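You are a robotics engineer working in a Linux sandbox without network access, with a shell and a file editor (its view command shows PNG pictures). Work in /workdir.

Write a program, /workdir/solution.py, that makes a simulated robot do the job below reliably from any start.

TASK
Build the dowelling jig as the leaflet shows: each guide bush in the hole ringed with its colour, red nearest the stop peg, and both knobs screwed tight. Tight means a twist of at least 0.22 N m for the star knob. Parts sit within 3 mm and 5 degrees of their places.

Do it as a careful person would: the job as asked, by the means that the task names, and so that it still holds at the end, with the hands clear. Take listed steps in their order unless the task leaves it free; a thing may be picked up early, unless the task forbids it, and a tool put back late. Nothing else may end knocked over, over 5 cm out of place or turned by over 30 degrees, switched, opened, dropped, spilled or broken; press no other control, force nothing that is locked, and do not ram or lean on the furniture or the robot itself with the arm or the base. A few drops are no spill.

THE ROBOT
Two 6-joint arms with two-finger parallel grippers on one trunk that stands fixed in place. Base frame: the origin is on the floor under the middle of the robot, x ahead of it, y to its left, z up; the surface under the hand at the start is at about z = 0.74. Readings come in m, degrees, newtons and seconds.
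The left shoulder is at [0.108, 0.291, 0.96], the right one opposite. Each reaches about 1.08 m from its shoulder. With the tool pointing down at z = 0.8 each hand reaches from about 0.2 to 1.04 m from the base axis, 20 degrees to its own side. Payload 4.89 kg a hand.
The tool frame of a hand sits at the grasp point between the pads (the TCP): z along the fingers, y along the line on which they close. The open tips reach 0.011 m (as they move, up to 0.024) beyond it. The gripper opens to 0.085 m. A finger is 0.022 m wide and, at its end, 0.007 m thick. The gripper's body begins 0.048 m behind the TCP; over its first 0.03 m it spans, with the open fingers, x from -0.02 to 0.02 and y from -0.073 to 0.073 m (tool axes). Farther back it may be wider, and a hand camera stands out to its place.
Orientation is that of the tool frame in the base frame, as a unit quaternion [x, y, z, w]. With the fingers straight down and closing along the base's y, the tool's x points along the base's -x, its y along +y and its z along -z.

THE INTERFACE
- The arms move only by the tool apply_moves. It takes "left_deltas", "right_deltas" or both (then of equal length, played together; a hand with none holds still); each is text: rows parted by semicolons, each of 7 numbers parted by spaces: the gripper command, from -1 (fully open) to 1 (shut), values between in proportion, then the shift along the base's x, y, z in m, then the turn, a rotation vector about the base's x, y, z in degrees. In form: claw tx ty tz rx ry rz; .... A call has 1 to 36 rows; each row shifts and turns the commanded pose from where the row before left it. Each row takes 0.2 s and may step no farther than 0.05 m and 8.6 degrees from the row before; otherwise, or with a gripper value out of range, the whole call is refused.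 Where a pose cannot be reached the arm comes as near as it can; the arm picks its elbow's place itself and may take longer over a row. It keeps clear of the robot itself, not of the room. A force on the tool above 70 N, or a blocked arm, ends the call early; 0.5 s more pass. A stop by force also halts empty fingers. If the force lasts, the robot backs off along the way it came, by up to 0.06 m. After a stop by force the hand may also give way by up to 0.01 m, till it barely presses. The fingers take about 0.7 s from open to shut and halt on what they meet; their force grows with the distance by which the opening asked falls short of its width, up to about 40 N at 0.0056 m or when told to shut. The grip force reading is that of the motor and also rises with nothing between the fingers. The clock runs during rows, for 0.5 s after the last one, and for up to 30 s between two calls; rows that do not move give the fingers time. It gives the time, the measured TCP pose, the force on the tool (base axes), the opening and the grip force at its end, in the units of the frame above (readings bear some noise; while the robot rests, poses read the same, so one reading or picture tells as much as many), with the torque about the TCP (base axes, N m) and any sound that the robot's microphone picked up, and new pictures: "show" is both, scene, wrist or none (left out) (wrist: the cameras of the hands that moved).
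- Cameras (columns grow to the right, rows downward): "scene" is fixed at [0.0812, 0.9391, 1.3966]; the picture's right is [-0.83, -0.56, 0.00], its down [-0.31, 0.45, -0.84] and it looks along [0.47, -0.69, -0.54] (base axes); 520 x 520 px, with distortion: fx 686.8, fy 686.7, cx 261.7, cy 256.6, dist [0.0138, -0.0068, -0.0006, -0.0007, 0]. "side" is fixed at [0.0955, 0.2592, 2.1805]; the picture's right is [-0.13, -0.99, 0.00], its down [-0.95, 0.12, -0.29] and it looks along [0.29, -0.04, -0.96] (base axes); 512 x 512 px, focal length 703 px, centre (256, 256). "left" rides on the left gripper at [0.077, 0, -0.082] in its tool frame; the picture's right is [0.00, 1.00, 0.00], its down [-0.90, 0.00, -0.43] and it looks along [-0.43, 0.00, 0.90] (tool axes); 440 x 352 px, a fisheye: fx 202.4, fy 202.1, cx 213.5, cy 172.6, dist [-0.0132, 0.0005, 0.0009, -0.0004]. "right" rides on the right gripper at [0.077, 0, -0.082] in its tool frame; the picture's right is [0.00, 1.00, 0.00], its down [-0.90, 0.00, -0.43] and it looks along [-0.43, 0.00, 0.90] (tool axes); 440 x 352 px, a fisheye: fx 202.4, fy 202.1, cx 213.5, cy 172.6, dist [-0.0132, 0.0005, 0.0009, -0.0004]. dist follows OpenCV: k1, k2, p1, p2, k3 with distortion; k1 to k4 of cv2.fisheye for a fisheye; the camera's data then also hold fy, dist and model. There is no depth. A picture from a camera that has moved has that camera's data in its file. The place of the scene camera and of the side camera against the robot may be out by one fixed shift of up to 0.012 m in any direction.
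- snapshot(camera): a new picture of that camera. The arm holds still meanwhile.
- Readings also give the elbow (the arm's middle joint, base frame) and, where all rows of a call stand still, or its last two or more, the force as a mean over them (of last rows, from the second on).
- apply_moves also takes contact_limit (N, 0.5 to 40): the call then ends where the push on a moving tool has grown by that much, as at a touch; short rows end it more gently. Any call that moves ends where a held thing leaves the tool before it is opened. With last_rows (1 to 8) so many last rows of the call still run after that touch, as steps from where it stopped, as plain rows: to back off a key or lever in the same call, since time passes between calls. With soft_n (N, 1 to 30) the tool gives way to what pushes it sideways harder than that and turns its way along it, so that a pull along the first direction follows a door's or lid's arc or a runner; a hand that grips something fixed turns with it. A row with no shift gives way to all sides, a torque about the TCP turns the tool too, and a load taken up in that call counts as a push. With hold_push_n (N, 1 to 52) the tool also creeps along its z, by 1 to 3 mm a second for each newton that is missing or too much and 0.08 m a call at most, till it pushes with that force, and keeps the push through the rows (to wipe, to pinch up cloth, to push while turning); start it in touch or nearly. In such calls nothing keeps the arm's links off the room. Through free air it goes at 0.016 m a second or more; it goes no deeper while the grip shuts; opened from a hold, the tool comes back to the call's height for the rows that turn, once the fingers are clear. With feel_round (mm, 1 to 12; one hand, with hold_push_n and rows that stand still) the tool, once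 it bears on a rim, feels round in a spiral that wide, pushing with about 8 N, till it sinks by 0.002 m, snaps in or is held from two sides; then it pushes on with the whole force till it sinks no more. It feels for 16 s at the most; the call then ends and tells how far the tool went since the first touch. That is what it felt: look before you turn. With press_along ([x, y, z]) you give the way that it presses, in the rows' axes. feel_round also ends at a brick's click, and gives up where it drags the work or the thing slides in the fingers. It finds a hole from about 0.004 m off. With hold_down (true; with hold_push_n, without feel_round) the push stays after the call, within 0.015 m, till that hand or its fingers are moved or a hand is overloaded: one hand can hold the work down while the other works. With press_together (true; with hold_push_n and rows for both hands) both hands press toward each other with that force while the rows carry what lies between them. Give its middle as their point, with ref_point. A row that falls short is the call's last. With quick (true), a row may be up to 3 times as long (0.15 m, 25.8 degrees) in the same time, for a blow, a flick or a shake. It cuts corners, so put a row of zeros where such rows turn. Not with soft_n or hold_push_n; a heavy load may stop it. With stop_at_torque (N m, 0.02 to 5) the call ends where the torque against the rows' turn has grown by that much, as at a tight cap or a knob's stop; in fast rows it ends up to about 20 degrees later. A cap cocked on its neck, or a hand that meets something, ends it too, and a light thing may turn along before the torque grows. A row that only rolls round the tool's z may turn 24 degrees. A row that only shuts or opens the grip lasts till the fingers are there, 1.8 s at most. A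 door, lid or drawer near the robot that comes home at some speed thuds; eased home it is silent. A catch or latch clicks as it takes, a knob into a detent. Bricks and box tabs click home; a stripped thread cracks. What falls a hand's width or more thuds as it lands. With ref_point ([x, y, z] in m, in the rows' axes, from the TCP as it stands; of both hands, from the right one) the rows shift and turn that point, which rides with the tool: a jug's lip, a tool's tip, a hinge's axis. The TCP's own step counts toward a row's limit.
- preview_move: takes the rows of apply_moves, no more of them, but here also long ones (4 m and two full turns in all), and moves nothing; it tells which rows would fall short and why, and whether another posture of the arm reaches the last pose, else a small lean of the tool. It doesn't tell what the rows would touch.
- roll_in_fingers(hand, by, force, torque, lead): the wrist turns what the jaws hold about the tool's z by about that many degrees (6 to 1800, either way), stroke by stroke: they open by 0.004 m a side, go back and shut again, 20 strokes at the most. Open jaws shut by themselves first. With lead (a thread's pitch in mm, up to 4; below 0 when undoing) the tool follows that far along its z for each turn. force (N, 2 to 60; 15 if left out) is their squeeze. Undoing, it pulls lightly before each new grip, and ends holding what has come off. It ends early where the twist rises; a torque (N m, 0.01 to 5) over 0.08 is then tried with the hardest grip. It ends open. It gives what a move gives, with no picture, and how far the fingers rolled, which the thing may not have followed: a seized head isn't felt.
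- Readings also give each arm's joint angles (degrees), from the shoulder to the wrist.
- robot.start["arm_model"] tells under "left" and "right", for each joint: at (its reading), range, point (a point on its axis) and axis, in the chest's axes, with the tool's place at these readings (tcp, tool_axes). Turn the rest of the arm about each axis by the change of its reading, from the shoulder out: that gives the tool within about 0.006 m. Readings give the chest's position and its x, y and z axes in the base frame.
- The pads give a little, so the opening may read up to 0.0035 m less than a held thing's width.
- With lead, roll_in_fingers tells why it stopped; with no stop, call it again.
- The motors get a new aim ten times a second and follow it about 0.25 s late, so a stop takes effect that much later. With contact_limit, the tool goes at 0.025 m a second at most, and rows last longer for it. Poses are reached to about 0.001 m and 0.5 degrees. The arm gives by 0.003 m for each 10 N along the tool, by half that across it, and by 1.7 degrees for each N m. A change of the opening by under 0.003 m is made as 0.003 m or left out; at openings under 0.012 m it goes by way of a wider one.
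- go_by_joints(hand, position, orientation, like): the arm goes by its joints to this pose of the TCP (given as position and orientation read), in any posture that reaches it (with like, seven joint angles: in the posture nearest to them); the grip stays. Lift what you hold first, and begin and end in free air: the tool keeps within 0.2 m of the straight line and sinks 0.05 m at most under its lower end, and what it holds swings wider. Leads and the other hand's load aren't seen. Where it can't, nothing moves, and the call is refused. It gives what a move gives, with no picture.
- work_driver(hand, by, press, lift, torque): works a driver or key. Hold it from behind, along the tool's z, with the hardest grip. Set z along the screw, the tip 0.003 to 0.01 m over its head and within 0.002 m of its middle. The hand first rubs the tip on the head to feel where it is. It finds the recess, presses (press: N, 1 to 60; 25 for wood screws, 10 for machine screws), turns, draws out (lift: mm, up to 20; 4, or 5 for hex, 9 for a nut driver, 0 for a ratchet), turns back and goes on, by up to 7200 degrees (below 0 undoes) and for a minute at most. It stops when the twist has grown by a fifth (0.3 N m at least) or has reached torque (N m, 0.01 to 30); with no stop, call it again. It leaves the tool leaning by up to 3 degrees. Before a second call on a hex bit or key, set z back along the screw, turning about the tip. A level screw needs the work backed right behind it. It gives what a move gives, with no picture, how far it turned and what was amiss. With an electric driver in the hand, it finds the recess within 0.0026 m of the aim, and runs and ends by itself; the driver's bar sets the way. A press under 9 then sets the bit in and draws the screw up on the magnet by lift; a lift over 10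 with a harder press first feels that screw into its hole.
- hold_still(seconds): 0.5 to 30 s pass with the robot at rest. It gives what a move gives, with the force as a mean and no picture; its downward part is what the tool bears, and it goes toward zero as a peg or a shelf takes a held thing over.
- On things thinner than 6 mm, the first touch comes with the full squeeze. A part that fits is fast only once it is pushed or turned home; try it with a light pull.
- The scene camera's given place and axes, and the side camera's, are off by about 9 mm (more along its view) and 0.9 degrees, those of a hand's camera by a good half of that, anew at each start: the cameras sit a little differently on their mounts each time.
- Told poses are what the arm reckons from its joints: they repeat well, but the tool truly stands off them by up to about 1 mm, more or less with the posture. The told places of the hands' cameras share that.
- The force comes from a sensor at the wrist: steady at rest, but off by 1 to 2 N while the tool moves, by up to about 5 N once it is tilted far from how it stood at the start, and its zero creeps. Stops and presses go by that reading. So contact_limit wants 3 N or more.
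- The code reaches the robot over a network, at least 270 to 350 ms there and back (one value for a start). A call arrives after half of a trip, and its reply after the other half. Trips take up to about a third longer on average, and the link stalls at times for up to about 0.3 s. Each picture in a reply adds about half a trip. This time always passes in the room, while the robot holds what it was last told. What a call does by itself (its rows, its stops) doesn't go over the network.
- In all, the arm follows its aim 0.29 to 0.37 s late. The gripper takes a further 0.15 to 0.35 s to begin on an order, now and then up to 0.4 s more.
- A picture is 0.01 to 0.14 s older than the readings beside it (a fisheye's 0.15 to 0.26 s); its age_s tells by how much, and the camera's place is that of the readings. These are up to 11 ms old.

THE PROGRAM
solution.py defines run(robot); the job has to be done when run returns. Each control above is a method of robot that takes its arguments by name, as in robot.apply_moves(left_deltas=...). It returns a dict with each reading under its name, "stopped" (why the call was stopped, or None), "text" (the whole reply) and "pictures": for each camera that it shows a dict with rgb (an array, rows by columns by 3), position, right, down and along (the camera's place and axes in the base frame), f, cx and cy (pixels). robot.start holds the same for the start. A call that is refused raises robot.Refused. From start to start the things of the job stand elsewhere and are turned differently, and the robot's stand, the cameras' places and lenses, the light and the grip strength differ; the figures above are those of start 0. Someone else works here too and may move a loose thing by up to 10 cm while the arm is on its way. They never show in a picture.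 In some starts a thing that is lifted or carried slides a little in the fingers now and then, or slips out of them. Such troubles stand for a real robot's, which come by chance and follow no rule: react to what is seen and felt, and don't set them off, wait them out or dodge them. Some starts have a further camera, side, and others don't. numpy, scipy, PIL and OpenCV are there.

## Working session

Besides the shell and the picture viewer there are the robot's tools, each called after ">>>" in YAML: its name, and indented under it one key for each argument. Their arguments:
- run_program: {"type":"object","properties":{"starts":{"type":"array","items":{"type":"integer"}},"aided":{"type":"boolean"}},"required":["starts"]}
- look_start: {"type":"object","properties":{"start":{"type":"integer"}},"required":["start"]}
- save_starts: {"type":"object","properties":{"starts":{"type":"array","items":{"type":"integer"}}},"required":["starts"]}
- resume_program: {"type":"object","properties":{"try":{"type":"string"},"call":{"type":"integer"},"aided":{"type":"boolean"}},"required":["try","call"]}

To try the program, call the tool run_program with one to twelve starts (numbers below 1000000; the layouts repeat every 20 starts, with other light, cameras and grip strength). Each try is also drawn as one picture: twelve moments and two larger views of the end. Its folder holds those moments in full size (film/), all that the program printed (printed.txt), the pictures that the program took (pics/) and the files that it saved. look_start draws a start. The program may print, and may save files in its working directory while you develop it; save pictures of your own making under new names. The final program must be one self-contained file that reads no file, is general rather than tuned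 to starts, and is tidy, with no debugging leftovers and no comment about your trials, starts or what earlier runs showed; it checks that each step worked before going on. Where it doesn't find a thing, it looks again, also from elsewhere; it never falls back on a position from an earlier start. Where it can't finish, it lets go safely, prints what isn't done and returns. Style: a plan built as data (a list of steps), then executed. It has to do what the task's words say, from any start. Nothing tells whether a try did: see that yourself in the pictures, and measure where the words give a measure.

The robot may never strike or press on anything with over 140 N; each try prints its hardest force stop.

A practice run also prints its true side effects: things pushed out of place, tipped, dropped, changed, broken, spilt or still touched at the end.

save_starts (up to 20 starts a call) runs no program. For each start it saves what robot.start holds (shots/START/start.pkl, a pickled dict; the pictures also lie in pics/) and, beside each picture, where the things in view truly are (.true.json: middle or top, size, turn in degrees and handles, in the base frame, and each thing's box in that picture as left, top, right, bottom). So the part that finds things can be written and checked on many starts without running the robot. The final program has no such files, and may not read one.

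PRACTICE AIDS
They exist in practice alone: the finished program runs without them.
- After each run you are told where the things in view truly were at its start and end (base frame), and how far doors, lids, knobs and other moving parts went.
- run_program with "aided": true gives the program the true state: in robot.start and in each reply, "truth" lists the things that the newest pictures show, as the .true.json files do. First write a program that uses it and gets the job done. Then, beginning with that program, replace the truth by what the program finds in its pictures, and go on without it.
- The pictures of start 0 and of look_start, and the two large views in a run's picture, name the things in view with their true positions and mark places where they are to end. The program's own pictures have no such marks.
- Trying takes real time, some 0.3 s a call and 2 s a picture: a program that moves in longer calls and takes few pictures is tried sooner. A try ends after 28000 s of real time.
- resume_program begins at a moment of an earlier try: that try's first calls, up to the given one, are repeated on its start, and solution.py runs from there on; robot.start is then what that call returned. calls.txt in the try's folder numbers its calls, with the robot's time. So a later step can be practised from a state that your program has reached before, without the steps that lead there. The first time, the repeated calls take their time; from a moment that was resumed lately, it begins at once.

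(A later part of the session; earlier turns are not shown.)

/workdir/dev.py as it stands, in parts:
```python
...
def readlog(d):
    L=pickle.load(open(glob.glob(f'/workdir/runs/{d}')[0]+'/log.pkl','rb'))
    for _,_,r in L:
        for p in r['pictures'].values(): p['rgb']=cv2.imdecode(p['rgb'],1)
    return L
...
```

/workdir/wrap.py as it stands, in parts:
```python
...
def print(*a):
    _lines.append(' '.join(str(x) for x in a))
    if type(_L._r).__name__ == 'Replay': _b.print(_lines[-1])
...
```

```bash
cd /workdir; cat src/30_fitting.py src/40_finding.py
```

```text
# ---------------------------------------------------------------- fitting shapes to pictures

@dataclass(eq=False)
class Thing:
    """A part at a pose, and how well the pictures bear that out."""
    kind: Kind
    pose: np.ndarray
    match: float = 0.0

    @property
    def middle(self):
        return carry(self.pose, self.kind.middle)

    def contains(self, points, margin=4 * MM):
        """Whether any of the points lies in it, or within the margin."""
        local = carry(invert(self.pose), points)
        return any((local @ solid.normals.T < solid.offsets + margin).all(-1).any() for solid in self.kind.solids)

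    def cloud(self):
        return carry(self.pose, np.concatenate([solid.cloud() for solid in self.kind.solids]))


def visible_edges(kind, pose, view, blockers):
    """For each outline of a part: the points that a view shows, and one pixel's step outward at each."""
    eye = carry(invert(pose), view.eye)
    outlines = [outline for outline in kind.solids + kind.marks if outline.signal]
    found = []
    for index, outline in enumerate(outlines):
        points, tangents, outward = outline.seen_from(eye)
        keep = np.ones(len(points), bool)
        for solid in kind.solids:
            if solid is not outline and outline in kind.solids:
                keep &= ~solid.crossed(eye, points, 0.5 * MM, np.inf if solid.signal == outline.signal else 0.99)
            elif solid.z > outline.z + MM > MM:
                keep &= ~solid.crossed(eye, points, 1.5 * MM)
        normals = unit(np.cross(points - eye, tangents))
        normals *= np.sign((normals * outward).sum(1))[:, None]
        found.append((np.full(keep.sum(), index), points[keep], normals[keep]))
    owners, points, normals = (np.concatenate(column) for column in zip(*found))
    points, normals = carry(pose, points), normals @ pose[:3, :3].T
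    keep = view.in_frame(view.project(points)) & ~view.behind_hand(points, 1.5 * MM)
    for other in blockers:
        local = invert(other.pose)
        for solid in other.kind.solids:
            keep &= ~solid.crossed(carry(local, view.eye), carry(local, points), MM, 0.97)
    steps = normals * view.pixel_size(points)[:, None]
    return [(outlines[index], points[keep & (owners == index)], steps[keep & (owners == index)])
            for index in np.unique(owners[keep])]


def edge_match(kind, pose, views, blockers, shifts, width=1.5):
    """How well the views show the part's edges at this pose, moved by each of the shifts."""
    total, count = np.zeros(len(shifts)), 0
    for view in views:
        for outline, points, steps in visible_edges(kind, pose, view, blockers):
            pixels = view.project(points)
            across = view.project(points + width * steps) - pixels
            rates = np.stack([view.project(points + MM * axis) - pixels for axis in (X, Y, Z)]) / MM
            moved = pixels + np.tensordot(shifts, rates, 1)
            weight = min(1, 60 / len(outline.points))
            total += weight * view.border_match(outline.signal, moved - across, moved, moved + across).sum(1)
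            count += weight * len(points)
    return total / max(count, 20 * len(views), 1)


def slide_search(kind, poses, views, blockers, radius, directions=(X, Y)):
    """Each pose slid, within the radius, to where it matches best; the best first."""
    step = max(0.8 * MM, radius / 14)
    line = np.arange(-radius, radius + step / 2, step)
    shifts = np.stack(np.meshgrid(line, line), -1).reshape(-1, 2) @ np.array(directions)
    fits = []
    for pose in poses:
        matches = edge_match(kind, pose, views, blockers, shifts, width=2.0)
        fits.append(Thing(kind, shift(*shifts[matches.argmax()]) @ pose, float(matches.max())))
    return sorted(fits, key=lambda fit: -fit.match)


def refine(kind, start, views, blockers, freedom, axes=np.eye(3), reaches=(4, 3, 2, 1.5, 1.5)):
    """Pulls a pose onto the edges. freedom: how far (mm, degrees) it is expected to shift along and turn about axes."""
    stiffness = np.diag(1 / (np.asarray(freedom) * np.repeat((MM, DEG), 3)) ** 2)
    pose, moved = start, np.zeros(6)
    for reach in reaches:
        pivot = carry(pose, kind.middle)
        found = []
        for view in views:
            for outline, points, steps in visible_edges(kind, pose, view, blockers):
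                rates = steps / (steps ** 2).sum(1, keepdims=True)
                found.append((np.c_[rates @ axes, np.cross(points - pivot, rates) @ axes],
                              *view.edge_offsets(outline.signal, points, steps, reach)))
        if not found:
            return Thing(kind, pose)
        effects, offsets, clarity = (np.concatenate(column) for column in zip(*found))
        change = np.zeros(6)
        for scale in (0.6 * reach, 0.4 * reach, 0.3 * reach, 0.3 * reach):
            weighted = effects.T * clarity / (1 + ((offsets - effects @ change) / scale) ** 2) ** 2
            change = np.linalg.solve(weighted @ effects + stiffness, weighted @ offsets - stiffness @ moved)
        moved += change
        spin = make_pose(axes=Rotation.from_rotvec(axes @ change[3:]).as_matrix())
        pose = shift(*(pivot + axes @ change[:3])) @ spin @ shift(*-pivot) @ pose
    match = edge_match(kind, pose, views, blockers, np.zeros((1, 3)))[0]
    return Thing(kind, pose, float(match))


# ---------------------------------------------------------------- finding things on the table

class Chart(Picture):
    """Views merged into one picture from above, which is sharp at one height."""
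    BOUNDS, STEP = (0.14, 1.14, -0.72, 0.72), 2 * MM

    def __init__(self, views, z):
        super().__init__()
        self.grid = ground_grid(self.BOUNDS, self.STEP, z)
        total, weight = np.zeros(self.grid.shape), np.zeros(self.grid.shape[:2])
        for view in views:
            near = np.linalg.norm(self.grid - view.eye, axis=-1) < 0.7
            pixels, rays = view.project(self.grid[near]), self.grid[near] - view.eye
            trust = (rays[:, 2] / (rays ** 2).sum(1)) ** 4 * (sample(view.clear, pixels) > 0.99)
            total[near] += trust[:, None] * sample(view.logs, pixels)
            weight[near] += trust
        self.seen = weight > 0
        self.logs = (total / (weight[..., None] + 1e-9)).astype(np.float32)

    def project(self, points):
        return (points[..., :2] - self.grid[0, 0, :2])[..., ::-1] / self.STEP

    def area(self, points, margin=0.0):
        """The cells within a margin of the points' convex hull."""
        hull = cv2.convexHull(np.round(self.project(points)).astype(np.int32))
        mask = cv2.fillConvexPoly(np.zeros(self.seen.shape, np.uint8), hull, 1)
        return cv2.polylines(mask, [hull], True, 1, int(2 * margin / self.STEP) + 1) > 0

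    def patch_heat(self, paint, corners, yaw):
        """How much a patch of this paint and outline would stand out from its surroundings, at each cell."""
        rim = max(5, int(np.ptp(corners, axis=0).min() / self.STEP / 4))
        half = int(np.linalg.norm(corners, axis=1).max() / self.STEP) + rim + 1
        cells = (corners @ turn(Z, yaw)[:2, :2].T)[:, ::-1] / self.STEP + half
        inside = cv2.fillPoly(np.zeros((2 * half + 1,) * 2, np.float32), [np.round(cells).astype(np.int32)], 1)
        around = cv2.dilate(inside, disc(rim)) - inside
        return cv2.filter2D(self.signal(paint), -1, inside / inside.sum() - around / around.sum())

    def ring_heat(self, paint, corners):
        """How much of a round border of this paint shows about each cell, less what straight edges account for."""
        cells, spokes = self.project(self.grid), corners[::2, ::-1] / self.STEP
        heat = blur(np.mean([self.border_match(paint, cells + 0.65 * spoke, None, cells + spoke + 2 * unit(spoke))
                             for spoke in spokes], axis=0), 0.7)
        ends = np.round(15 * unit(circle(1)[:14])).astype(int)
        lines = [cv2.line(np.zeros((31, 31), np.uint8), 15 - end, 15 + end, 1) for end in ends]
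        return heat - np.max([cv2.morphologyEx(heat, cv2.MORPH_OPEN, line) for line in lines], axis=0)

    def peaks(self, paint, corners, yaws, allowed, count):
        """The poses at which an outline fits best; a round one has no yaws."""
        heats = [self.patch_heat(paint, corners, yaw) for yaw in yaws] or [self.ring_heat(paint, corners)]
        heat, best = np.max(heats, axis=0) * allowed, np.argmax(heats, axis=0)
        poses = []
        while len(poses) < count and heat.max() > 0.08:
            cell = np.unravel_index(heat.argmax(), heat.shape)
            poses.append(flat_pose(*self.grid[cell], yaws[best[cell]] if yaws else 0))
            heat[self.area(carry(poses[-1], np.c_[corners, np.zeros(len(corners))]), 8 * MM)] = 0
        return poses


def table_top(views):
    """The corners of the table."""
    chart = Chart(views, TABLE)
    bare = cv2.morphologyEx((chart.signal('table') * chart.seen > 0.6).astype(np.uint8), cv2.MORPH_OPEN, disc(4))
    _, labels, stats, _ = cv2.connectedComponentsWithStats(bare)
    areas = stats[:, cv2.CC_STAT_AREA]
    points = chart.grid[(labels > 0) & (areas[labels] > 0.1 * areas[1:].max())]
    return cv2.boxPoints(cv2.minAreaRect(points[:, :2].astype(np.float32)))


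def best_views(views, point, blockers, count):
    """The nearest views that show a point."""
    def shows(view):
        hidden = any(solid.crossed(carry(invert(other.pose), view.eye), carry(invert(other.pose), point[None]), 0, 0.9)[0]
                     for other in blockers for solid in other.kind.solids)
        return sample(view.clear, view.project(point[None]))[0] > 0.99 and not hidden
    return sorted(filter(shows, views), key=lambda view: np.linalg.norm(view.eye - point))[:count]


def find_leaflet(views):
    chart = Chart(views, TABLE)
    fits = []
    for guess in chart.peaks('paper', rectangle(-210, 210, 0, 40), range(-140, -39, 4), chart.seen, 4):
        pose = guess @ turn(X, LEAFLET_SLOPE)
        seen = best_views(views, pose[:3, 3], [], 6)
        fits.append(refine(LEAFLET, pose, seen, [], (20, 20, 0.1, 3, 0.1, 4), guess[:3, :3], reaches=(8, 6, 4, 3)))
    return max(fits, key=lambda fit: fit.match, default=None)


def resting_poses(kind, spot, tilt):
    """The poses in which a part may rest at a spot on the table, tilted so about its x axis."""
    if kind.long:
        yaws = [yaw_of(spot) + end + skew for end in (0, 180)[:1 + (kind.period == 360 or tilt == 90)] for skew in (-3, -1, 1, 3)]
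    else:
        yaws = np.arange(0, 360, 20) if tilt == 90 else np.arange(0, max(kind.period, 1), 6)
    tipped = Thing(kind, turn(X, tilt))
    resting = shift(*-tipped.middle[:2], -tipped.cloud()[:, 2].min()) @ tipped.pose
    return [flat_pose(*spot[:2, 3], TABLE + kind.perch, yaw) @ resting for yaw in yaws]


def identify(kind, spot, views, blockers):
    """The pose near a spot that fits a kind of part best."""
    views = best_views(views, spot[:3, 3], blockers, 4)
    fits = []
    for tilt in kind.tilts:
        for guess in slide_search(kind, resting_poses(kind, spot, tilt), views, blockers, (16 if kind.long else 8) * MM)[:2]:
            fit = refine(kind, guess.pose, views, blockers, (4, 4, 3, 5, 5, 6))
            afloat = fit.cloud()[:, 2].min() - TABLE - kind.perch
            fit.match -= 0.06 * (tilt != 0) + 0.2 * ramp(abs(afloat), 3 * MM, 12 * MM) * (afloat < 0 or not kind.long)
            fit.match *= not any(other.contains(fit.middle) for other in blockers)
            fits.append(fit)
    return max(fits, key=lambda fit: fit.match)


def settled(thing):
    """The thing set square on its support, if it is that nearly."""
    kind, pose = thing.kind, thing.pose
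    if lean_of(pose) > (1.5 if kind.long else 6) and kind is not BASE:
        return thing
    pose = flat_pose(*thing.middle, yaw_of(pose)) @ shift(*-kind.middle)
    if abs(pose[2, 3] - TABLE - kind.perch) < 3 * MM:
        pose[2, 3] = TABLE + kind.perch
    return Thing(kind, pose, thing.match)


def follow(thing, views, blockers):
    """The thing as new views show it, within a centimetre of where it was."""
    kind, middle = thing.kind, thing.middle
    skews = (-2, 0, 2) if kind.long else np.arange(0, max(kind.period, 1), 6)
    poses = [shift(*middle) @ turn(Z, skew) @ shift(*-middle) @ thing.pose for skew in skews]
    guess = slide_search(kind, poses, views, blockers, 10 * MM)[0]
    return refine(kind, guess.pose, views, blockers, (3, 3, 0.1, 0.05, 0.05, 3), reaches=(3, 2, 1.5, 1.5))


def free_area(chart, table, known):
    """The cells of the table that are not behind the leaflet or taken up by a part."""
    area = chart.area(table, 0.02)
    for other in known:
        if other.kind is LEAFLET:
            area &= ~chart.area(np.r_[other.cloud(), other.cloud() + X], 0.01)
        elif other.kind.width:
            area &= ~chart.area(other.cloud())
    return area


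def find_racks(views, table, known):
    """The pale blocks on the table that are none of the known things."""
    chart = Chart(views, TABLE + RACK_HEIGHT * MM)
    pale = (np.maximum(chart.signal('pale'), chart.signal('paper')) > 0.5) & free_area(chart, table, known)
    blocks = cv2.morphologyEx(pale.astype(np.uint8), cv2.MORPH_CLOSE, disc(2))
    for contour in cv2.findContours(blocks, cv2.RETR_LIST, cv2.CHAIN_APPROX_NONE)[0]:
        if len(contour) < 150:
            cv2.fillPoly(blocks, [contour], 1)
    blocks = cv2.morphologyEx(blocks, cv2.MORPH_OPEN, disc(6))
    racks = []
    for contour in cv2.findContours(blocks, cv2.RETR_EXTERNAL, cv2.CHAIN_APPROX_NONE)[0]:
        (x, y), (length, width), yaw = cv2.minAreaRect(chart.grid[contour[:, 0, 1], contour[:, 0, 0], :2].astype(np.float32))
        block = Prism(rectangle(*np.array([-length, length, -width, width]) / 2 / MM), 0, RACK_HEIGHT)
        if max(length, width) > 0.03 and cv2.pointPolygonTest(table, (x, y), True) > 0.035:
            racks.append(Thing(Kind('rack', 'pale', [block]), flat_pose(x, y, TABLE, yaw)))
    return racks


def search(kind, views, table, known, count):
    """The likeliest places of a kind of part, clear of the things already known; the best first."""
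    top = kind.solids[0]
    chart = Chart(views, TABLE + kind.perch + top.z - 3 * MM)
    allowed = free_area(chart, table, known)
    if kind.perch:
        allowed &= np.any([chart.area(other.cloud(), 0.03) for other in known if other.kind.name == 'rack'], axis=0)
    if kind.long:
        spots = chart.peaks(kind.paint, top.corners, range(0, 180, 4), allowed, count + 4)
    else:
        glances = [slide_search(kind, resting_poses(kind, spot, 0)[:1], best_views(views, spot[:3, 3], known, 4), known, 6 * MM)[0]
                   for spot in chart.peaks(kind.paint, top.corners, [], allowed, 30)]
        glances = [glance for glance in glances if not any(other.contains(glance.middle) for other in known)]
        spots = [shift(*glance.middle) for glance in sorted(glances, key=lambda glance: -glance.match)[:count + 5]]
    found = []
    for fit in sorted((identify(kind, spot, views, known) for spot in spots), key=lambda fit: -fit.match):
        free = sample(allowed.astype(np.float32), chart.project(fit.middle[None]))[0] > 0.5
        if free and not any(other.contains(fit.middle) for other in known + found):
            found.append(settled(fit))
    return found
```

```bash
cd /workdir; cat src/50_arms.py src/60_bench.py
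```

```text
# ---------------------------------------------------------------- moving the arms

DOWN = turn(Y, 180)
FULL_OPENING = 0.085


class Trouble(Exception):
    """Something did not go as it should."""


def hand_pose(x, y, z, yaw=0, pitch=0):
    """The fingers down, or pitched forward; at yaw 0 the camera is on the robot's side."""
    return flat_pose(x, y, z, yaw) @ turn(Y, -pitch) @ DOWN


def as_text(rows):
    return '; '.join(' '.join(f'{value:.5f}' for value in row) for row in rows)


class Arm:
    def __init__(self, rig, side, sign):
        self.rig, self.side, self.sign = rig, side, sign
        self.shoulder = np.array([0.108, sign * 0.291])
        self.parked = hand_pose(0.40, sign * 0.48, 1.0)
        self.asked_opening = FULL_OPENING
        self.mount = np.zeros(6)
        self.load = None

    def read(self, name):
        return self.rig.reading[f'{self.side}_{name}']

    @property
    def pose(self):
        return make_pose(self.read('position'), Rotation.from_quat(self.read('orientation')).as_matrix())

    @property
    def opening(self):
        return self.read('grip_width')

    @property
    def other(self):
        return self.rig.right if self is self.rig.left else self.rig.left

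    def view(self):
        return View(self.rig.reading['pictures'][self.side], self.pose, self.opening, self.mount)

    def heading(self, pose):
        """The direction from the shoulder to a pose, and the wrist's roll there."""
        ahead, aside = pose[:2, 3] - self.shoulder
        bearing = np.arctan2(aside, ahead) / DEG
        _, _, sine, cosine = Rotation.from_matrix((pose @ DOWN)[:3, :3]).as_quat()
        return bearing, wrap(2 * np.arctan2(sine, cosine) / DEG - bearing)

    def line(self, start, end, stride=0.04):
        """Poses, a row apart, on a straight way that keeps the wrist's roll off its stop."""
        yaws = [sum(self.heading(pose)) for pose in (start, end)]
        tilts = [Rotation.from_matrix((pose @ DOWN @ turn(Z, -yaw))[:3, :3]).as_rotvec(degrees=True)
                 for pose, yaw in zip((start, end), yaws)]
        turning = abs(yaws[1] - yaws[0]) + np.linalg.norm(tilts[1] - tilts[0])
        count = int(max(distance(start, end) / stride, turning / 8.3)) + 1
        ends = np.array([np.r_[pose[:3, 3], tilt, yaw] for pose, tilt, yaw in zip((start, end), tilts, yaws)])
        return [shift(*mix[:3]) @ turn(mix[3:6], 1) @ turn(Z, mix[6]) @ DOWN for mix in np.linspace(*ends, count + 1)[1:]]

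    def way(self, waypoints, stride=0.04):
        return [pose for start, end in zip([self.pose] + waypoints, waypoints) for pose in self.line(start, end, stride)]

    def rows(self, poses, count):
        """The rows that lead through the poses, made up to a count with rows that stand still."""
        claw = 1 - 2 * self.asked_opening / FULL_OPENING
        steps = [[claw, *(b[:3, 3] - a[:3, 3]), *turn_between(a, b)] for a, b in zip([self.pose] + poses, poses)]
        return steps + [[claw] + [0] * 6] * (count - len(steps))

    def reaches(self, waypoints):
        rows = self.rows(waypoints, 0)
        return 'every row is in reach' in self.rig.robot.preview_move(**{f'{self.side}_deltas': as_text(rows)})['text']

    def go(self, *waypoints, stride=0.04, **options):
        return self.rig.move({self: self.way(list(waypoints), stride)}, **options)

    def look(self, *waypoints, **options):
        self.go(*waypoints, rest=3, show='wrist', **options)
        return self.view()

    def set_opening(self, opening):
        self.asked_opening = min(opening, FULL_OPENING)
        self.go(rest=5)


class Rig:
    """The robot, and its latest readings."""
    MOST_ROWS = 36

    def __init__(self, robot):
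        self.robot, self.reading = robot, robot.start
        self.arms = self.left, self.right = Arm(self, 'left', 1), Arm(self, 'right', -1)

    def call(self, control, **arguments):
        self.reading = getattr(self.robot, control)(**arguments)
        return self.reading

    def move(self, ways, rest=1, show='none', **options):
        """Plays each arm's poses. Tells whether it was stopped, which only a move with options may be."""
        count = max(map(len, ways.values())) + rest
        rows = {arm: arm.rows(poses, count) for arm, poses in ways.items()}
        for first in range(0, count, self.MOST_ROWS):
            last = first + self.MOST_ROWS
            deltas = {f'{arm.side}_deltas': as_text(rows[arm][first:last]) for arm in rows}
            stop = self.call('apply_moves', show=show if last >= count else 'none', **deltas, **options)['stopped']
            if stop and not options:
                raise Trouble(f'a move was stopped: {stop}')
            if stop:
                return True
        return False


# ---------------------------------------------------------------- keeping track of the bench

TRAVEL_Z = 0.94
FIRST_LOOK = (0.50, 0.17, 1.04, 0, 35)
SURVEY = [(0.42, 0.16, 0.95, 0), (0.42, 0.42, 0.95, 0), (0.55, 0.32, 0.88, 100), (0.60, 0.32, 0.88, 0),
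          (0.55, 0.32, 0.88, -100), (0.60, 0.14, 0.95, 0), (0.78, 0.14, 0.95, 0), (0.80, 0.42, 0.95, 0)]
SECOND_SURVEY = [(0.66, 0.46, 0.92, 50), (0.36, 0.36, 0.92, 100), (0.36, 0.20, 0.92, -60), (0.68, 0.22, 0.92, -60)]
FINDING_ORDER = [BASE, BAR, FENCE, WASHER, RED, YELLOW, BLUE, SPACER, KNOB, PEG]
CLEAR_LEAD = 0.15


def least_match(kind):
    return 0.28 if kind is BASE else 0.4


def gap_to(tool, opening, cloud):
    """The distance from a hand to the nearest of some points; below 0 where one lies inside it."""
    points = carry(invert(tool), cloud[np.linalg.norm(cloud - tool[:3, 3], axis=1) < 0.25])
    boxes = hand_boxes(opening)
    beyond = np.maximum(boxes[:, :1] - points, points - boxes[:, 1:])
    return np.min(np.linalg.norm(beyond.clip(0), axis=-1) + beyond.max(-1).clip(None, 0), initial=0.1)


def at_height(pose, z):
    return shift(z=z - pose[2, 3]) @ pose


class Bench:
    """What stands on the table and where, and the ways over it."""

    def __init__(self, rig):
        self.rig = rig
        self.leaflet = self.table = self.base = None
        self.racks, self.loose, self.fitted = [], [], []

    def things(self, but=None):
        return [thing for thing in [self.leaflet, self.base] + self.racks + self.loose + self.fitted
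                if thing and thing is not but]

    def arm_for(self, point):
        return self.rig.left if point[1] > 0 else self.rig.right

    def near_leaflet(self, arm, pose, margin):
        load = arm.load and self.leaflet.contains(carry(pose, arm.load.cloud()[::5]), margin)
        return load or gap_to(pose, arm.asked_opening, self.leaflet.cloud()[::3]) < margin

    def drawn_back(self, arm, pose):
        """The pose, drawn back toward the robot until it is well in front of the leaflet."""
        while any(self.near_leaflet(arm, shift(x=-back) @ pose, 0.04) for back in (0, 0.1, 0.2)) and pose[0, 3] > 0.35:
            pose = shift(x=-0.02) @ pose
        return pose

    def route(self, arm, goal):
        """Waypoints up, across and down to a pose, round the leaflet where need be."""
        ends = [at_height(pose, max(pose[2, 3], TRAVEL_Z)) for pose in (arm.pose, goal)]
        for limit in (1.2, 0.7, 0.62, 0.54, 0.46):
            across = [shift(x=min(0, limit - pose[0, 3])) @ pose for pose in ends]
            if not any(self.near_leaflet(arm, pose, 0.02) for pose in arm.line(*across)[:-1]):
                break
        waypoints = [arm.pose]
        for pose in (ends[0], *across, ends[1], goal):
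            if distance(pose, waypoints[-1]) > 0.1 * MM or np.abs(turn_between(pose, waypoints[-1])).max() > 0.01:
                waypoints.append(pose)
        return waypoints[1:]

    def park(self, arm):
        if distance(arm.pose, arm.parked) > 0.01:
            arm.go(*self.route(arm, arm.parked))

    def look_from(self, arm, pose):
        self.park(arm.other)
        return arm.look(*self.route(arm, pose))

    def look_with_both(self, x, y, z, yaw, pitch=0):
        poses = {arm: hand_pose(x, arm.sign * y, z, arm.sign * yaw, pitch) for arm in self.rig.arms}
        if self.leaflet:
            poses = {arm: self.drawn_back(arm, pose) for arm, pose in poses.items()}
        self.rig.move({arm: arm.way([pose]) for arm, pose in poses.items()}, rest=3, show='wrist')
        return [arm.view() for arm in self.rig.arms]

    def look_closely(self, point, z=0.88):
        """Two views of a point from different sides."""
        arm = self.arm_for(point)
        poses = [hand_pose(*point[:2], z, yaw) @ shift(x=-0.02) for yaw in (-50, 50)]
        return [self.look_from(arm, self.drawn_back(arm, pose)) for pose in poses]

    def find(self, kind, count, views):
        """Up to so many parts of a kind. Doubtful places get a closer look, which is added to the views."""
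        fits = search(kind, views, self.table, self.things(), count)
        weakest = fits[count - 1].match if len(fits) >= count else 0
        rivals = [fit for fit in fits[:count + 2] if fit.match > max(weakest - CLEAR_LEAD, least_match(kind) / 2)]
        print(kind.name, [(round(f.match, 2), f.middle / MM) for f in rivals])  # DEV
        if len(rivals) > count or weakest < least_match(kind):
            for fit in rivals:
                if fit.match < weakest + CLEAR_LEAD:
                    views += self.look_closely(fit.middle)
            fits = search(kind, views, self.table, self.things(), count)
            print('  again', [(round(f.match, 2), f.middle / MM) for f in fits[:count + 1]])  # DEV
        return [fit for fit in fits[:count] if fit.match > least_match(kind)]

    def find_all(self, kind, count, views):
        for stations in ([], SECOND_SURVEY):
            for station in stations:
                views += self.look_from_both(*station)
            found = self.find(kind, count, views)
            if len(found) == count:
                return found
        raise Trouble(f'no {kind.name} is to be seen')

    def look_from_both(self, *station):
        for arm in self.rig.arms:
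            if arm.sign * arm.pose[1, 3] < 0.13 or arm.pose[2, 3] < 0.91:
                self.park(arm)
        return self.look_with_both(*station)

    def survey(self, kinds):
        """Lines up the hand cameras on the table's pattern, then finds the base, the racks and these parts."""
        pairs = [self.look_with_both(*FIRST_LOOK)]
        self.leaflet = find_leaflet(pairs[0])
        pairs += [self.look_with_both(*station) for station in SURVEY]
        for arm, views in zip(self.rig.arms, zip(*pairs)):
            arm.mount, misfit = calibrate(views[1:])
            views[0].remount(arm.mount)
        views = [view for pair in pairs for view in pair]
        self.leaflet, self.table = find_leaflet(views), table_top(views)
        self.base, = self.find_all(BASE, 1, views)
        for kind in FINDING_ORDER[1:]:
            if kind is WASHER:
                self.racks = find_racks(views, self.table, self.things())
            self.loose += self.find_all(kind, kinds.count(kind), views)

    def find_again(self, thing):
        """Looks for a thing that is not where it was: nearby, then all over the table."""
        self.loose = [other for other in self.loose if other is not thing]
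        views = self.look_closely(thing.middle, z=0.96)
        found = self.find(thing.kind, 1, views)
        if not found:
            views += [view for station in SURVEY for view in self.look_from_both(*station[:2], 0.95, station[3])]
            found = self.find_all(thing.kind, 1, views)
        self.loose += found
        return found[0]

    def sight_jig(self, kind, views, load):
        """Follows the jig by one of its parts, and tells whether that was seen."""
        guide = next(thing for thing in [self.base] + self.fitted if thing.kind is kind)
        seen = follow(guide, views, self.things(but=guide) + load)
        print(f'  jig {seen.match:.2f}', (seen.middle - guide.middle) / MM, round(wrap(yaw_of(seen.pose) - yaw_of(guide.pose)), 2))  # DEV
        if seen.match < least_match(kind):
            return False
        motion = seen.pose @ invert(guide.pose)
        for thing in [self.base] + self.fitted:
            thing.pose = motion @ thing.pose
        return True
```

```bash
cd /workdir; cat src/70_steps.py src/80_plan.py wrap.py build.sh dev.py; cat runs/010_start48/out.txt; ls runs/010_start57 runs/010_start57/film
```

```text
# ---------------------------------------------------------------- picking up

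SPARE = 10 * MM


def top_holds(kind):
    """The tool's poses, in a part's frame, from which it can be put in place."""
    height = kind.grip_z + tip_reach(kind.width)
    if kind.long:
        return [turn(Z, end) @ shift(-offset * MM, 0, height) @ DOWN for offset in (25, 35, 12, -10) for end in (0, 180)]
    return [turn(Z, yaw) @ shift(z=height) @ DOWN for yaw in range(0, 360, kind.period or 15)]


def crowding(tool, opening, things):
    """A cost that grows steeply as the hand comes near to things."""
    gaps = np.array([gap_to(tool, opening, thing.cloud()) - 0.012 * (thing.kind is LEAFLET) for thing in things])
    return np.exp(-gaps / (4 * MM)).sum()


def awkwardness(arm, tool):
    """A cost for the wrist's roll and for reaching over to the other arm's side."""
    roll, across = abs(arm.heading(tool)[1]), -arm.sign * tool[1, 3]
    return 0.05 * (roll / 180) ** 2 + 0.5 * max(across, 0) + 100 * (roll > 163) + 100 * (across > 0.28)


def seat_options(bench, step, arm, hold):
    """The part's right poses on the jig, each with its cost for this arm and hold; the best first."""
    seats = [bench.base.pose @ step.seat @ turn(Z, yaw) for yaw in range(0, 360, step.kind.period if step.kind.long else 15)]
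    tools = [shift(z=step.short) @ seat @ hold for seat in seats]
    costs = [crowding(tool, step.kind.width + SPARE, bench.things()) + awkwardness(arm, tool) for tool in tools]
    return sorted(zip(costs, seats), key=lambda option: option[0])


def choose_hold(bench, step, part):
    """The arm and the hold that keep farthest from everything else."""
    around = [thing for thing in bench.things(but=part) if not (part.kind.perch and thing in bench.racks)]
    options = []
    for rank, hold in enumerate(top_holds(part.kind)):
        cost = crowding(part.pose @ hold, part.kind.width + SPARE, around)
        for arm in bench.rig.arms:
            later = seat_options(bench, step, arm, hold)[0][0] + 0.02 * (rank // 2) if part.kind.long else 0
            options.append((cost + awkwardness(arm, part.pose @ hold) + later, arm, hold))
    print(f'  hold cost {min(o[0] for o in options):.2f}')  # DEV
    return min(options, key=lambda option: option[0])[1:]


def take(bench, arm, part, hold, width):
    """Comes down on a part, looking twice on the way, and grips it. Tells whether it was where expected."""
    arm.asked_opening = width + SPARE
    over = part.cloud()[:, 2].max() + 5 * MM - carry(part.pose @ hold, tip_reach(width) * Z)[2]
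    views = [bench.look_from(arm, part.pose @ hold @ shift(z=-over - 0.05))]
    for back in (over, 0):
        seen = follow(part, views[-1:], bench.things(but=part))
        print(f'  seen {seen.match:.2f}', (seen.middle - part.middle) / MM, round(lean_of(seen.pose)))  # DEV
        if seen.match < least_match(part.kind):
            return False
        part.pose = nearest_twin(seen, part.pose)
        if back:
            views.append(arm.look(part.pose @ hold @ shift(z=-back)))
    if arm.go(part.pose @ hold, stride=0.004, contact_limit=5):
        print('  touched', (invert(part.pose @ hold) @ arm.pose)[:3, 3] / MM)  # DEV
        if distance(arm.pose, part.pose @ hold) > 3 * MM:
            return False
    arm.set_opening(0)
    print('  grip', arm.opening, arm.read('grasp_force'), (invert(part.pose @ hold) @ arm.pose)[:3, 3] / MM)  # DEV
    if not -5 * MM < arm.opening - width < 3 * MM:
        arm.set_opening(max(arm.opening, width) + SPARE)
        return False
    arm.load = Thing(part.kind, invert(hold))
    bench.loose.remove(part)
    return True


def nearest_twin(thing, pose):
    """Of the poses in which a thing looks the same, the one nearest to a pose."""
    skew = yaw_of(invert(pose) @ thing.pose)
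    return thing.pose @ turn(Z, (wrap(skew, thing.kind.period) if thing.kind.period else 0) - skew)


def fetch(bench, step):
    """Picks up a part for a step, and tells which arm holds it."""
    seat = carry(bench.base.pose, step.seat[:3, 3])
    part = min((thing for thing in bench.loose if thing.kind is step.kind), key=lambda thing: np.linalg.norm(thing.middle - seat))
    for _ in range(4):
        if lean_of(part.pose) > 30:
            raise Trouble('lying')
        arm, hold = choose_hold(bench, step, part)
        if take(bench, arm, part, hold, part.kind.width):
            arm.go(shift(z=0.02) @ arm.pose, stride=0.01, rest=0)
            return arm
        part = bench.find_again(part)
    raise Trouble(f'the {step.kind.name} could not be gripped')


# ---------------------------------------------------------------- putting in place

def sight_load(bench, arm, view):
    """Measures how the part lies in the fingers."""
    kind, tool = arm.load.kind, view.tool
    axes = tool[:3, :3]
    guess = slide_search(kind, [tool @ arm.load.pose], [view], [], 6 * MM, directions=axes.T[:2])[0]
    freedom = (3, 0.7, 1.5, 0.3, 3, 1) if kind.long else (3, 0.7, 0.5, 0.3, 0.5, 3)
    seen = refine(kind, guess.pose, [view], [], freedom, axes, reaches=(3, 2, 1.5, 1.5))
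    load = Thing(kind, invert(tool) @ seen.pose)
    print(f'  load {seen.match:.2f}', (load.middle - arm.load.middle) / MM, turn_between(arm.load.pose, load.pose), arm.opening)  # DEV
    if seen.match > 0.3:
        arm.load = load
    return seen


def line_up(bench, step, arm):
    """Brings the part just over its place, and tells its pose there."""
    seat = seat_options(bench, step, arm, invert(arm.load.pose))[0][1]
    on_base = invert(bench.base.pose) @ seat
    for height in (0.045, 0.015):
        hover = shift(z=step.entry + height) @ bench.base.pose @ on_base @ invert(arm.load.pose)
        view = bench.look_from(arm, hover) if height > 0.03 else arm.look(hover)
        if not bench.sight_jig(step.guide, [view], [sight_load(bench, arm, view)]):
            raise Trouble('the jig is not where it was')
    seat = bench.base.pose @ on_base
    arm.go(shift(z=step.entry + 3 * MM) @ seat @ invert(arm.load.pose), stride=0.01, rest=2)
    return seat


def height_over(arm, seat):
    return (arm.pose @ arm.load.pose)[2, 3] - seat[2, 3]


def report(arm, seat, what):  # DEV
    off = invert(seat) @ arm.pose @ arm.load.pose  # DEV
    print(f'  {what}', off[:3, 3] / MM, turn_between(np.eye(4), off), arm.read('force'), arm.read('wrist_torque'), arm.opening, [l for l in arm.rig.reading['text'].split('\n') if not l.startswith(('left', 'right', 't:', 'chest'))])  # DEV


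def insert(bench, step, arm, seat):
    """Lowers the part into its hole or over its stud, feeling for the way if it meets the rim."""
    report(arm, seat, 'over')  # DEV
    goal = shift(z=step.short or -2 * MM) @ seat @ invert(arm.load.pose)
    arm.go(goal, stride=0.003, contact_limit=6)
    report(arm, seat, 'lowered')  # DEV
    if height_over(arm, seat) > max(step.entry - 3 * MM, step.short + 2 * MM):
        arm.go(rest=3, hold_push_n=12, feel_round=4)
        report(arm, seat, 'felt')  # DEV
        arm.go(shift(z=goal[2, 3] - arm.pose[2, 3]) @ arm.pose, stride=0.003, contact_limit=6)
        report(arm, seat, 'lowered')  # DEV
    if step.push:
        arm.go(rest=10, hold_push_n=step.push)
        report(arm, seat, 'pushed')  # DEV


def screw_down(bench, step, arm, seat):
    report(arm, seat, 'over')  # DEV
    arm.go(seat @ invert(arm.load.pose), stride=0.002, contact_limit=4)
    report(arm, seat, 'lowered')  # DEV
    for _ in range(3):
        bench.rig.call('roll_in_fingers', hand=arm.side, by=1800, force=15, torque=0.35, lead=1.25)
        report(arm, seat, 'rolled')  # DEV
        if 'twist' in bench.rig.reading['text']:
            break


def let_go(bench, step, arm, seat):
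    arm.set_opening(step.kind.width + SPARE)
    arm.load = None
    view = arm.look(shift(z=0.02) @ arm.pose, at_height(arm.pose, seat[2, 3] + 0.12), stride=0.02)
    seen = follow(Thing(step.kind, seat), [view], bench.things())
    print(f'  placed {seen.match:.2f}', (invert(seat) @ seen.pose)[:3, 3] / MM)  # DEV
    bench.fitted.append(Thing(step.kind, seat))


# ---------------------------------------------------------------- the plan

@dataclass(eq=False)
class Step:
    """A part and its seat on the base.

    entry: how far over its seat the part first meets its hole or stud.
    short: how far over its seat it is let go, where the fingers cannot follow it down.
    push: the force that presses it home. guide: what is sighted to aim it.
    """
    name: str
    kind: Kind
    seat: np.ndarray
    entry: float
    action: callable = insert
    short: float = 0.0
    push: float = 0.0
    guide: Kind = BASE


def on_base(x, y, z):
    return shift(x * MM, y * MM, z * MM)


def on_stud(name, kind, x, z, **details):
    return Step(name, kind, on_base(x, STUD_Y, z), (STUD_TOP - z) * MM, **details)


BAR_Z = BASE_TOP + SPACER_HEIGHT
BAR_TOP = BAR_Z + BAR_HEIGHT
STUDS = {'first': -STUD_X, 'second': STUD_X}

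PLAN = [
    Step('stop peg', PEG, on_base(PEG_X, PEG_Y, BASE_TOP - SHANK), SHANK * MM, push=32),
    Step('fence', FENCE, on_base(0, FENCE_Y, BASE_TOP - SHANK), SHANK * MM, push=32),
    *(on_stud(f'{which} spacer', SPACER, x, BASE_TOP, short=4 * MM) for which, x in STUDS.items()),
    on_stud('guide bar', BAR, 0, BAR_Z, push=8),
    *(Step(kind.name, kind, on_base(RINGS[kind.paint][0], STUD_Y, BAR_TOP - SHANK), SHANK * MM, push=32, guide=BAR)
      for kind in (RED, YELLOW, BLUE)),
    *(on_stud(f'{which} washer', WASHER, x, BAR_TOP, short=7 * MM) for which, x in STUDS.items()),
    *(on_stud(f'{which} knob', KNOB, x, BAR_TOP + WASHER_HEIGHT, action=screw_down) for which, x in STUDS.items()),
]


def run(robot):
    bench = Bench(Rig(robot))
    bench.survey([step.kind for step in PLAN])
    for step in PLAN:
        print(step.name, len(robot.log), bench.rig.reading['t'])  # DEV
        arm = fetch(bench, step)
        seat = line_up(bench, step, arm)
        step.action(bench, step, arm, seat)
        let_go(bench, step, arm, seat)
    for arm in bench.rig.arms:
        bench.park(arm)


# ---- dev wrapper
import pickle as _pickle, traceback as _tb
np.set_printoptions(precision=2, suppress=True, linewidth=170)
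class _Logged:
    def __init__(s, robot):
        s._r, s.start, s.Refused, s.log = robot, robot.start, robot.Refused, [('start', {}, s._slim(robot.start))]
        s.truth = robot.start.get('truth')
    def _slim(s, r):
        r = dict(r)
        r['pictures'] = {k: dict(p, rgb=cv2.imencode('.png', p['rgb'])[1]) for k, p in (r.get('pictures') or {}).items() if k in ('left', 'right')}
        return r
    def __getattr__(s, name):
        def f(**kw):
            r = getattr(s._r, name)(**kw)
            s.log.append((name, kw, s._slim(r)))
            return r
        return f
import builtins as _b
_lines = []
def print(*a):
    _lines.append(' '.join(str(x) for x in a))
    if type(_L._r).__name__ == 'Replay': _b.print(_lines[-1])
_run = run
def run(robot):
    global _L
    _L = _Logged(robot)
    try: _run(_L)
    except Exception: print(_tb.format_exc())
    finally:
        if type(robot).__name__ == 'Replay': return
        open('out.txt', 'w').write('\n'.join(_lines) + '\n'); _b.print(_lines[-1][-200:])
        _pickle.dump(_L.log, open('log.pkl', 'wb'))
cd /workdir; cat src/[0-9]*.py wrap.py > solution.py; python3 -c "import solution"
import glob,pickle,os,sys,types,numpy as np,cv2,time
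from mont import mont
src=''.join(open(f).read() for f in sorted(glob.glob('/workdir/src/[0-9]*.py')))
open('/workdir/v/sol.py','w').write(src)
sys.path.insert(0,'/workdir/v')
from sol import *
import sol
np.set_printoptions(precision=2,suppress=True,linewidth=170)
CAMR=Rotation.from_euler('xyz',[-25.52,0,90],degrees=True).as_matrix()
def mkview(r,h,mount):
    tool=make_pose(r[h+'_position'],Rotation.from_quat(r[h+'_orientation']).as_matrix())
    v=View(r['pictures'][h],tool,r[h+'_grip_width'],mount); v.tag=r.get('tag'); v.hand=h; return v
def load(s):
    l=pickle.load(open(glob.glob(f'/workdir/runs/00[78]_start{s}')[0]+'/log.pkl','rb'))
    f=f'/workdir/v/cal2_{s}.pkl'
    if os.path.exists(f): M=pickle.load(open(f,'rb'))
    else:
        M={}
        for h in('left','right'):
            t=time.time()
            M[h],q=calibrate([mkview(r,h,np.zeros(6)) for r in l if r.get('tag') in('cal','survey')])
            old=pickle.load(open(f'/workdir/v/cal{s}.pkl','rb'))[h]
            print(s,h,(M[h]-old)/np.repeat((MM,DEG),3),round(q,2),round(time.time()-t,1))
        pickle.dump(M,open(f,'wb'))
    T=[]
    for r in l:
        for t in r.get('truth',[]):
            if not any(o['name']==t['name'] and np.linalg.norm(np.array(o['centre'])-t['centre'])<0.01 for o in T): T.append(t)
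    return [mkview(r,h,M[h]) for r in l[1:] for h in('left','right') if h in r['pictures']],T
KIND={'black jig base':BASE,'stop peg':PEG,'cherry fence':FENCE,'red guide bush':RED,'yellow guide bush':YELLOW,'blue guide bush':BLUE,'maple guide bar':BAR,'walnut spacer':SPACER,'wide washer':WASHER,'star knob':KNOB}
def true_pose(t): return flat_pose(*t['centre'][:2],t['foot_top_z'][0],t['yaw'])
def draw(view,items,centre=None,half=40,scale=4,blockers=()):
    im=view.rgb[...,::-1].astype(np.uint8)
    c=view.project(np.array(centre)) if centre is not None else np.array([220,176])
    hx,hy=(half,half) if centre is not None else (220,176)
    A=np.array([[scale,0,(hx-c[0])*scale],[0,scale,(hy-c[1])*scale]],float)
    out=cv2.warpAffine(im,A,(int(2*hx*scale),int(2*hy*scale)),flags=cv2.INTER_CUBIC)
    for kind,pose in items:
        for name,P,S in visible_edges(kind,pose,view,blockers):
            for p in view.project(P)@A[:,:2].T+A[:,2]:
                cv2.circle(out,(int(round(p[0]*16)),int(round(p[1]*16))),14,(0,255,0),-1,cv2.LINE_AA,4)
    return out
def readlog(d):
    L=pickle.load(open(glob.glob(f'/workdir/runs/{d}')[0]+'/log.pkl','rb'))
    for _,_,r in L:
        for p in r['pictures'].values(): p['rgb']=cv2.imdecode(p['rgb'],1)
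    return L
def truth_of(layout):
    return load(20+layout%20)[1]
def load2(d):
    L=readlog(d); P=[r for n,k,r in L[1:] if len(r['pictures'])==2][:9]
    f=f"/workdir/v/cal3_{d.replace('*','')}.pkl"
    if os.path.exists(f): M=pickle.load(open(f,'rb'))
    else:
        M={h:calibrate([mkview(r,h,np.zeros(6)) for r in P[1:]])[0] for h in('left','right')}; pickle.dump(M,open(f,'wb'))
    return [mkview(r,h,M[h]) for r in P for h in('left','right')],truth_of(int(d.split('start')[1])),M,L
base [(np.float64(0.49), array([609.4 , 102.18, 751.5 ]))]
guide bar [(np.float64(0.56), array([698.66, 451.95, 749.  ]))]
fence [(np.float64(0.88), array([364.69, 106.34, 766.  ]))]
washer [(np.float64(0.67), array([ 469.57, -237.83,  763.5 ])), (np.float64(0.56), array([ 469.79, -173.8 ,  763.5 ])), (np.float64(0.43), array([ 966.69, -247.07,  763.5 ])), (np.float64(0.41), array([ 968.18, -291.19,  763.5 ]))]
  again [(np.float64(0.7), array([ 469.32, -237.73,  763.5 ])), (np.float64(0.62), array([ 469.47, -173.56,  763.5 ])), (np.float64(0.39), array([ 967.57, -276.46,  763.5 ]))]
red bush [(np.float64(0.85), array([674.44, -48.94, 760.  ]))]
yellow bush [(np.float64(0.92), array([581.47, 335.88, 760.  ]))]
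blue bush [(np.float64(0.87), array([517.09, 374.71, 760.  ]))]
spacer [(np.float64(0.72), array([ 633.01, -136.  ,  756.75])), (np.float64(0.71), array([ 548.51, -107.6 ,  756.75]))]
star knob [(np.float64(0.66), array([ 433.94, -106.33,  754.75])), (np.float64(0.65), array([ 478.83, -356.94,  754.75]))]
stop peg [(np.float64(0.73), array([716.07, 229.51, 765.  ]))]
stop peg 19 103.6
  hold cost 0.09
  seen 0.89 [-0.45  0.36 -0.  ] 0
  seen 0.80 [-0.08  0.02 -0.  ] 0
  grip 0.0201 31.6 [-0.13 -0.29  0.06]
  load 0.55 [-1.47  0.01  0.02] [-0.03 -0.    0.  ] 0.0201
  jig 0.71 [ 0.06  0.02 -0.01] 0.06
  load 0.13 [ 1.41 -0.39 -0.02] [-0.  0. -0.] 0.0201
  jig 0.81 [ 0.27  0.19 -0.01] 0.02
  over [-0.23  0.07 16.75] [-0.2  -0.11 -0.03] [-0.3, -0.2, 0.5] [0.02, -0.04, 0.0] 0.0201 []
  lowered [-0.37 -0.26 -0.15] [-0.1  -0.07 -0.03] [-0.6, -0.5, 0.3] [-0.01, -0.02, 0.0] 0.0201 ["stopped in row 8 (left hand): the force on the tool changed by as much as was asked; the commanded pose now lies on the row's line, as far along as the tool got"]
  pushed [-0.02 -1.73 -5.35] [-0.35 -0.05 -0.14] [-5.4, 1.2, 30.4] [0.06, 0.19, -0.02] 0.0201 []
  placed 0.90 [-0.05  0.03 -0.  ]
fence 32 164.7
  hold cost 0.16
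  seen 0.93 [-0.01 -0.15  0.  ] 0
  seen 0.96 [ 0.12 -0.02 -0.  ] 0
  grip 0.0219 32.2 [-0.21 -0.09  0.17]
  load 0.67 [-1.85  0.93 -0.57] [0.02 2.29 0.23] 0.0219
  jig 0.23 [ 0.21 -0.3  -0.  ] -0.29
Traceback (most recent call last):
  File "solution.py", line 1259, in run
    try: _run(_L)
         ~~~~^^^^
  File "solution.py", line 1226, in run
    seat = line_up(bench, step, arm)
  File "solution.py", line 1125, in line_up
    raise Trouble('the jig is not where it was')
<run_path>.Trouble: the jig is not where it was

runs/010_start57:
calls.txt
film
film.png
log.pkl
out.txt
pics
printed.txt
solution.py

runs/010_start57/film:
00_0s.png
01_30s.png
02_78s.png
03_132s.png
04_166s.png
05_197s.png
06_246s.png
07_293s.png
08_366s.png
09_475s.png
10_653s.png
11_895s.png
```

View /workdir/runs/010_start57/film.png

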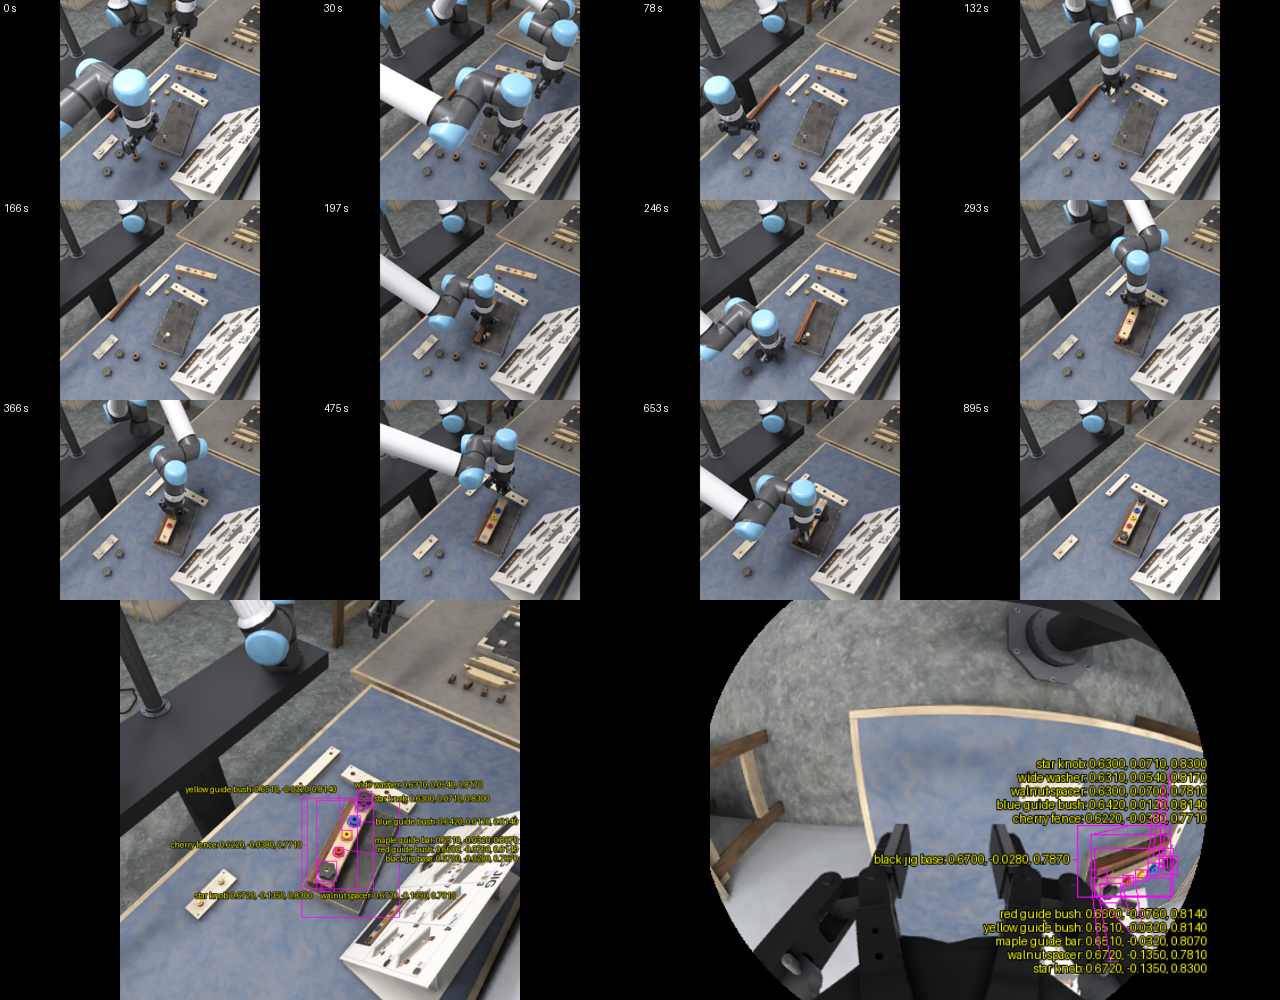

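```bash
cd /workdir; cat runs/010_start57/printed.txt | cut -c1-400 | tail -40
```

```text
  placed 0.62 [ 2.04  0.93 -0.  ]
```

```bash
cd /workdir; cat mont.py; cat > t7.py <<'E'
from dev import *
d=sys.argv[1]; a,b=int(sys.argv[2]),int(sys.argv[3])
L=readlog(d); ims=[]
for i,(n,k,r) in enumerate(L):
    if a<=i<=b:
        for h,p in r['pictures'].items():
            im=p['rgb'][...,::-1].copy()
            cv2.putText(im,f'{i} {h} z={r[h+"_position"][2]:.3f}',(60,20),0,0.6,(0,255,255),2)
            ims.append(im)
n=4
while len(ims)%n: ims.append(ims[0]*0)
cv2.imwrite('v/m.png',np.vstack([np.hstack(ims[i:i+n]) for i in range(0,len(ims),n)]))
print(len(ims))
E
python3 t7.py 010_start57 118 158; sed -n 125,145p runs/010_start57/calls.txt | cut -c1-200
```

```text
import cv2,sys,numpy as np
def mont(files,out,cols=3,scale=1.5,crop=None):
    ims=[]
    for f in files:
        im=cv2.imread(f) if isinstance(f,str) else f
        if crop: im=im[crop[1]:crop[3],crop[0]:crop[2]]
        im=cv2.resize(im,None,fx=scale,fy=scale,interpolation=cv2.INTER_CUBIC)
        if isinstance(f,str): cv2.putText(im,f.split('/')[-1][:-4],(4,16),0,0.5,(0,255,0),1)
        ims.append(im)
    h=max(i.shape[0] for i in ims); w=max(i.shape[1] for i in ims)
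    ims=[cv2.copyMakeBorder(i,0,h-i.shape[0],0,w-i.shape[1],0) for i in ims]
    while len(ims)%cols: ims.append(np.zeros_like(ims[0]))
    cv2.imwrite(out,np.vstack([np.hstack(ims[i:i+cols]) for i in range(0,len(ims),cols)]))
if __name__=='__main__':
    crop=[int(v) for v in sys.argv[4].split(',')] if sys.argv[4]!='-' else None
    mont(sys.argv[5:],sys.argv[1],int(sys.argv[2]),float(sys.argv[3]),crop)
16
125 427.5 s apply_moves
126 429.5 s apply_moves
127 431.3 s apply_moves
128 449.8 s apply_moves
129 451.2 s apply_moves
130 453.5 s apply_moves
131 456.3 s apply_moves
132 460.6 s apply_moves
133 462.8 s apply_moves
134 464.9 s apply_moves
135 467.7 s apply_moves
136 469.2 s apply_moves
137 474.6 s apply_moves
138 476.6 s apply_moves
139 478.6 s apply_moves
140 480.4 s apply_moves
141 483.7 s apply_moves
142 485.1 s apply_moves
143 487.4 s apply_moves
144 490.2 s apply_moves
145 495.0 s apply_moves
```

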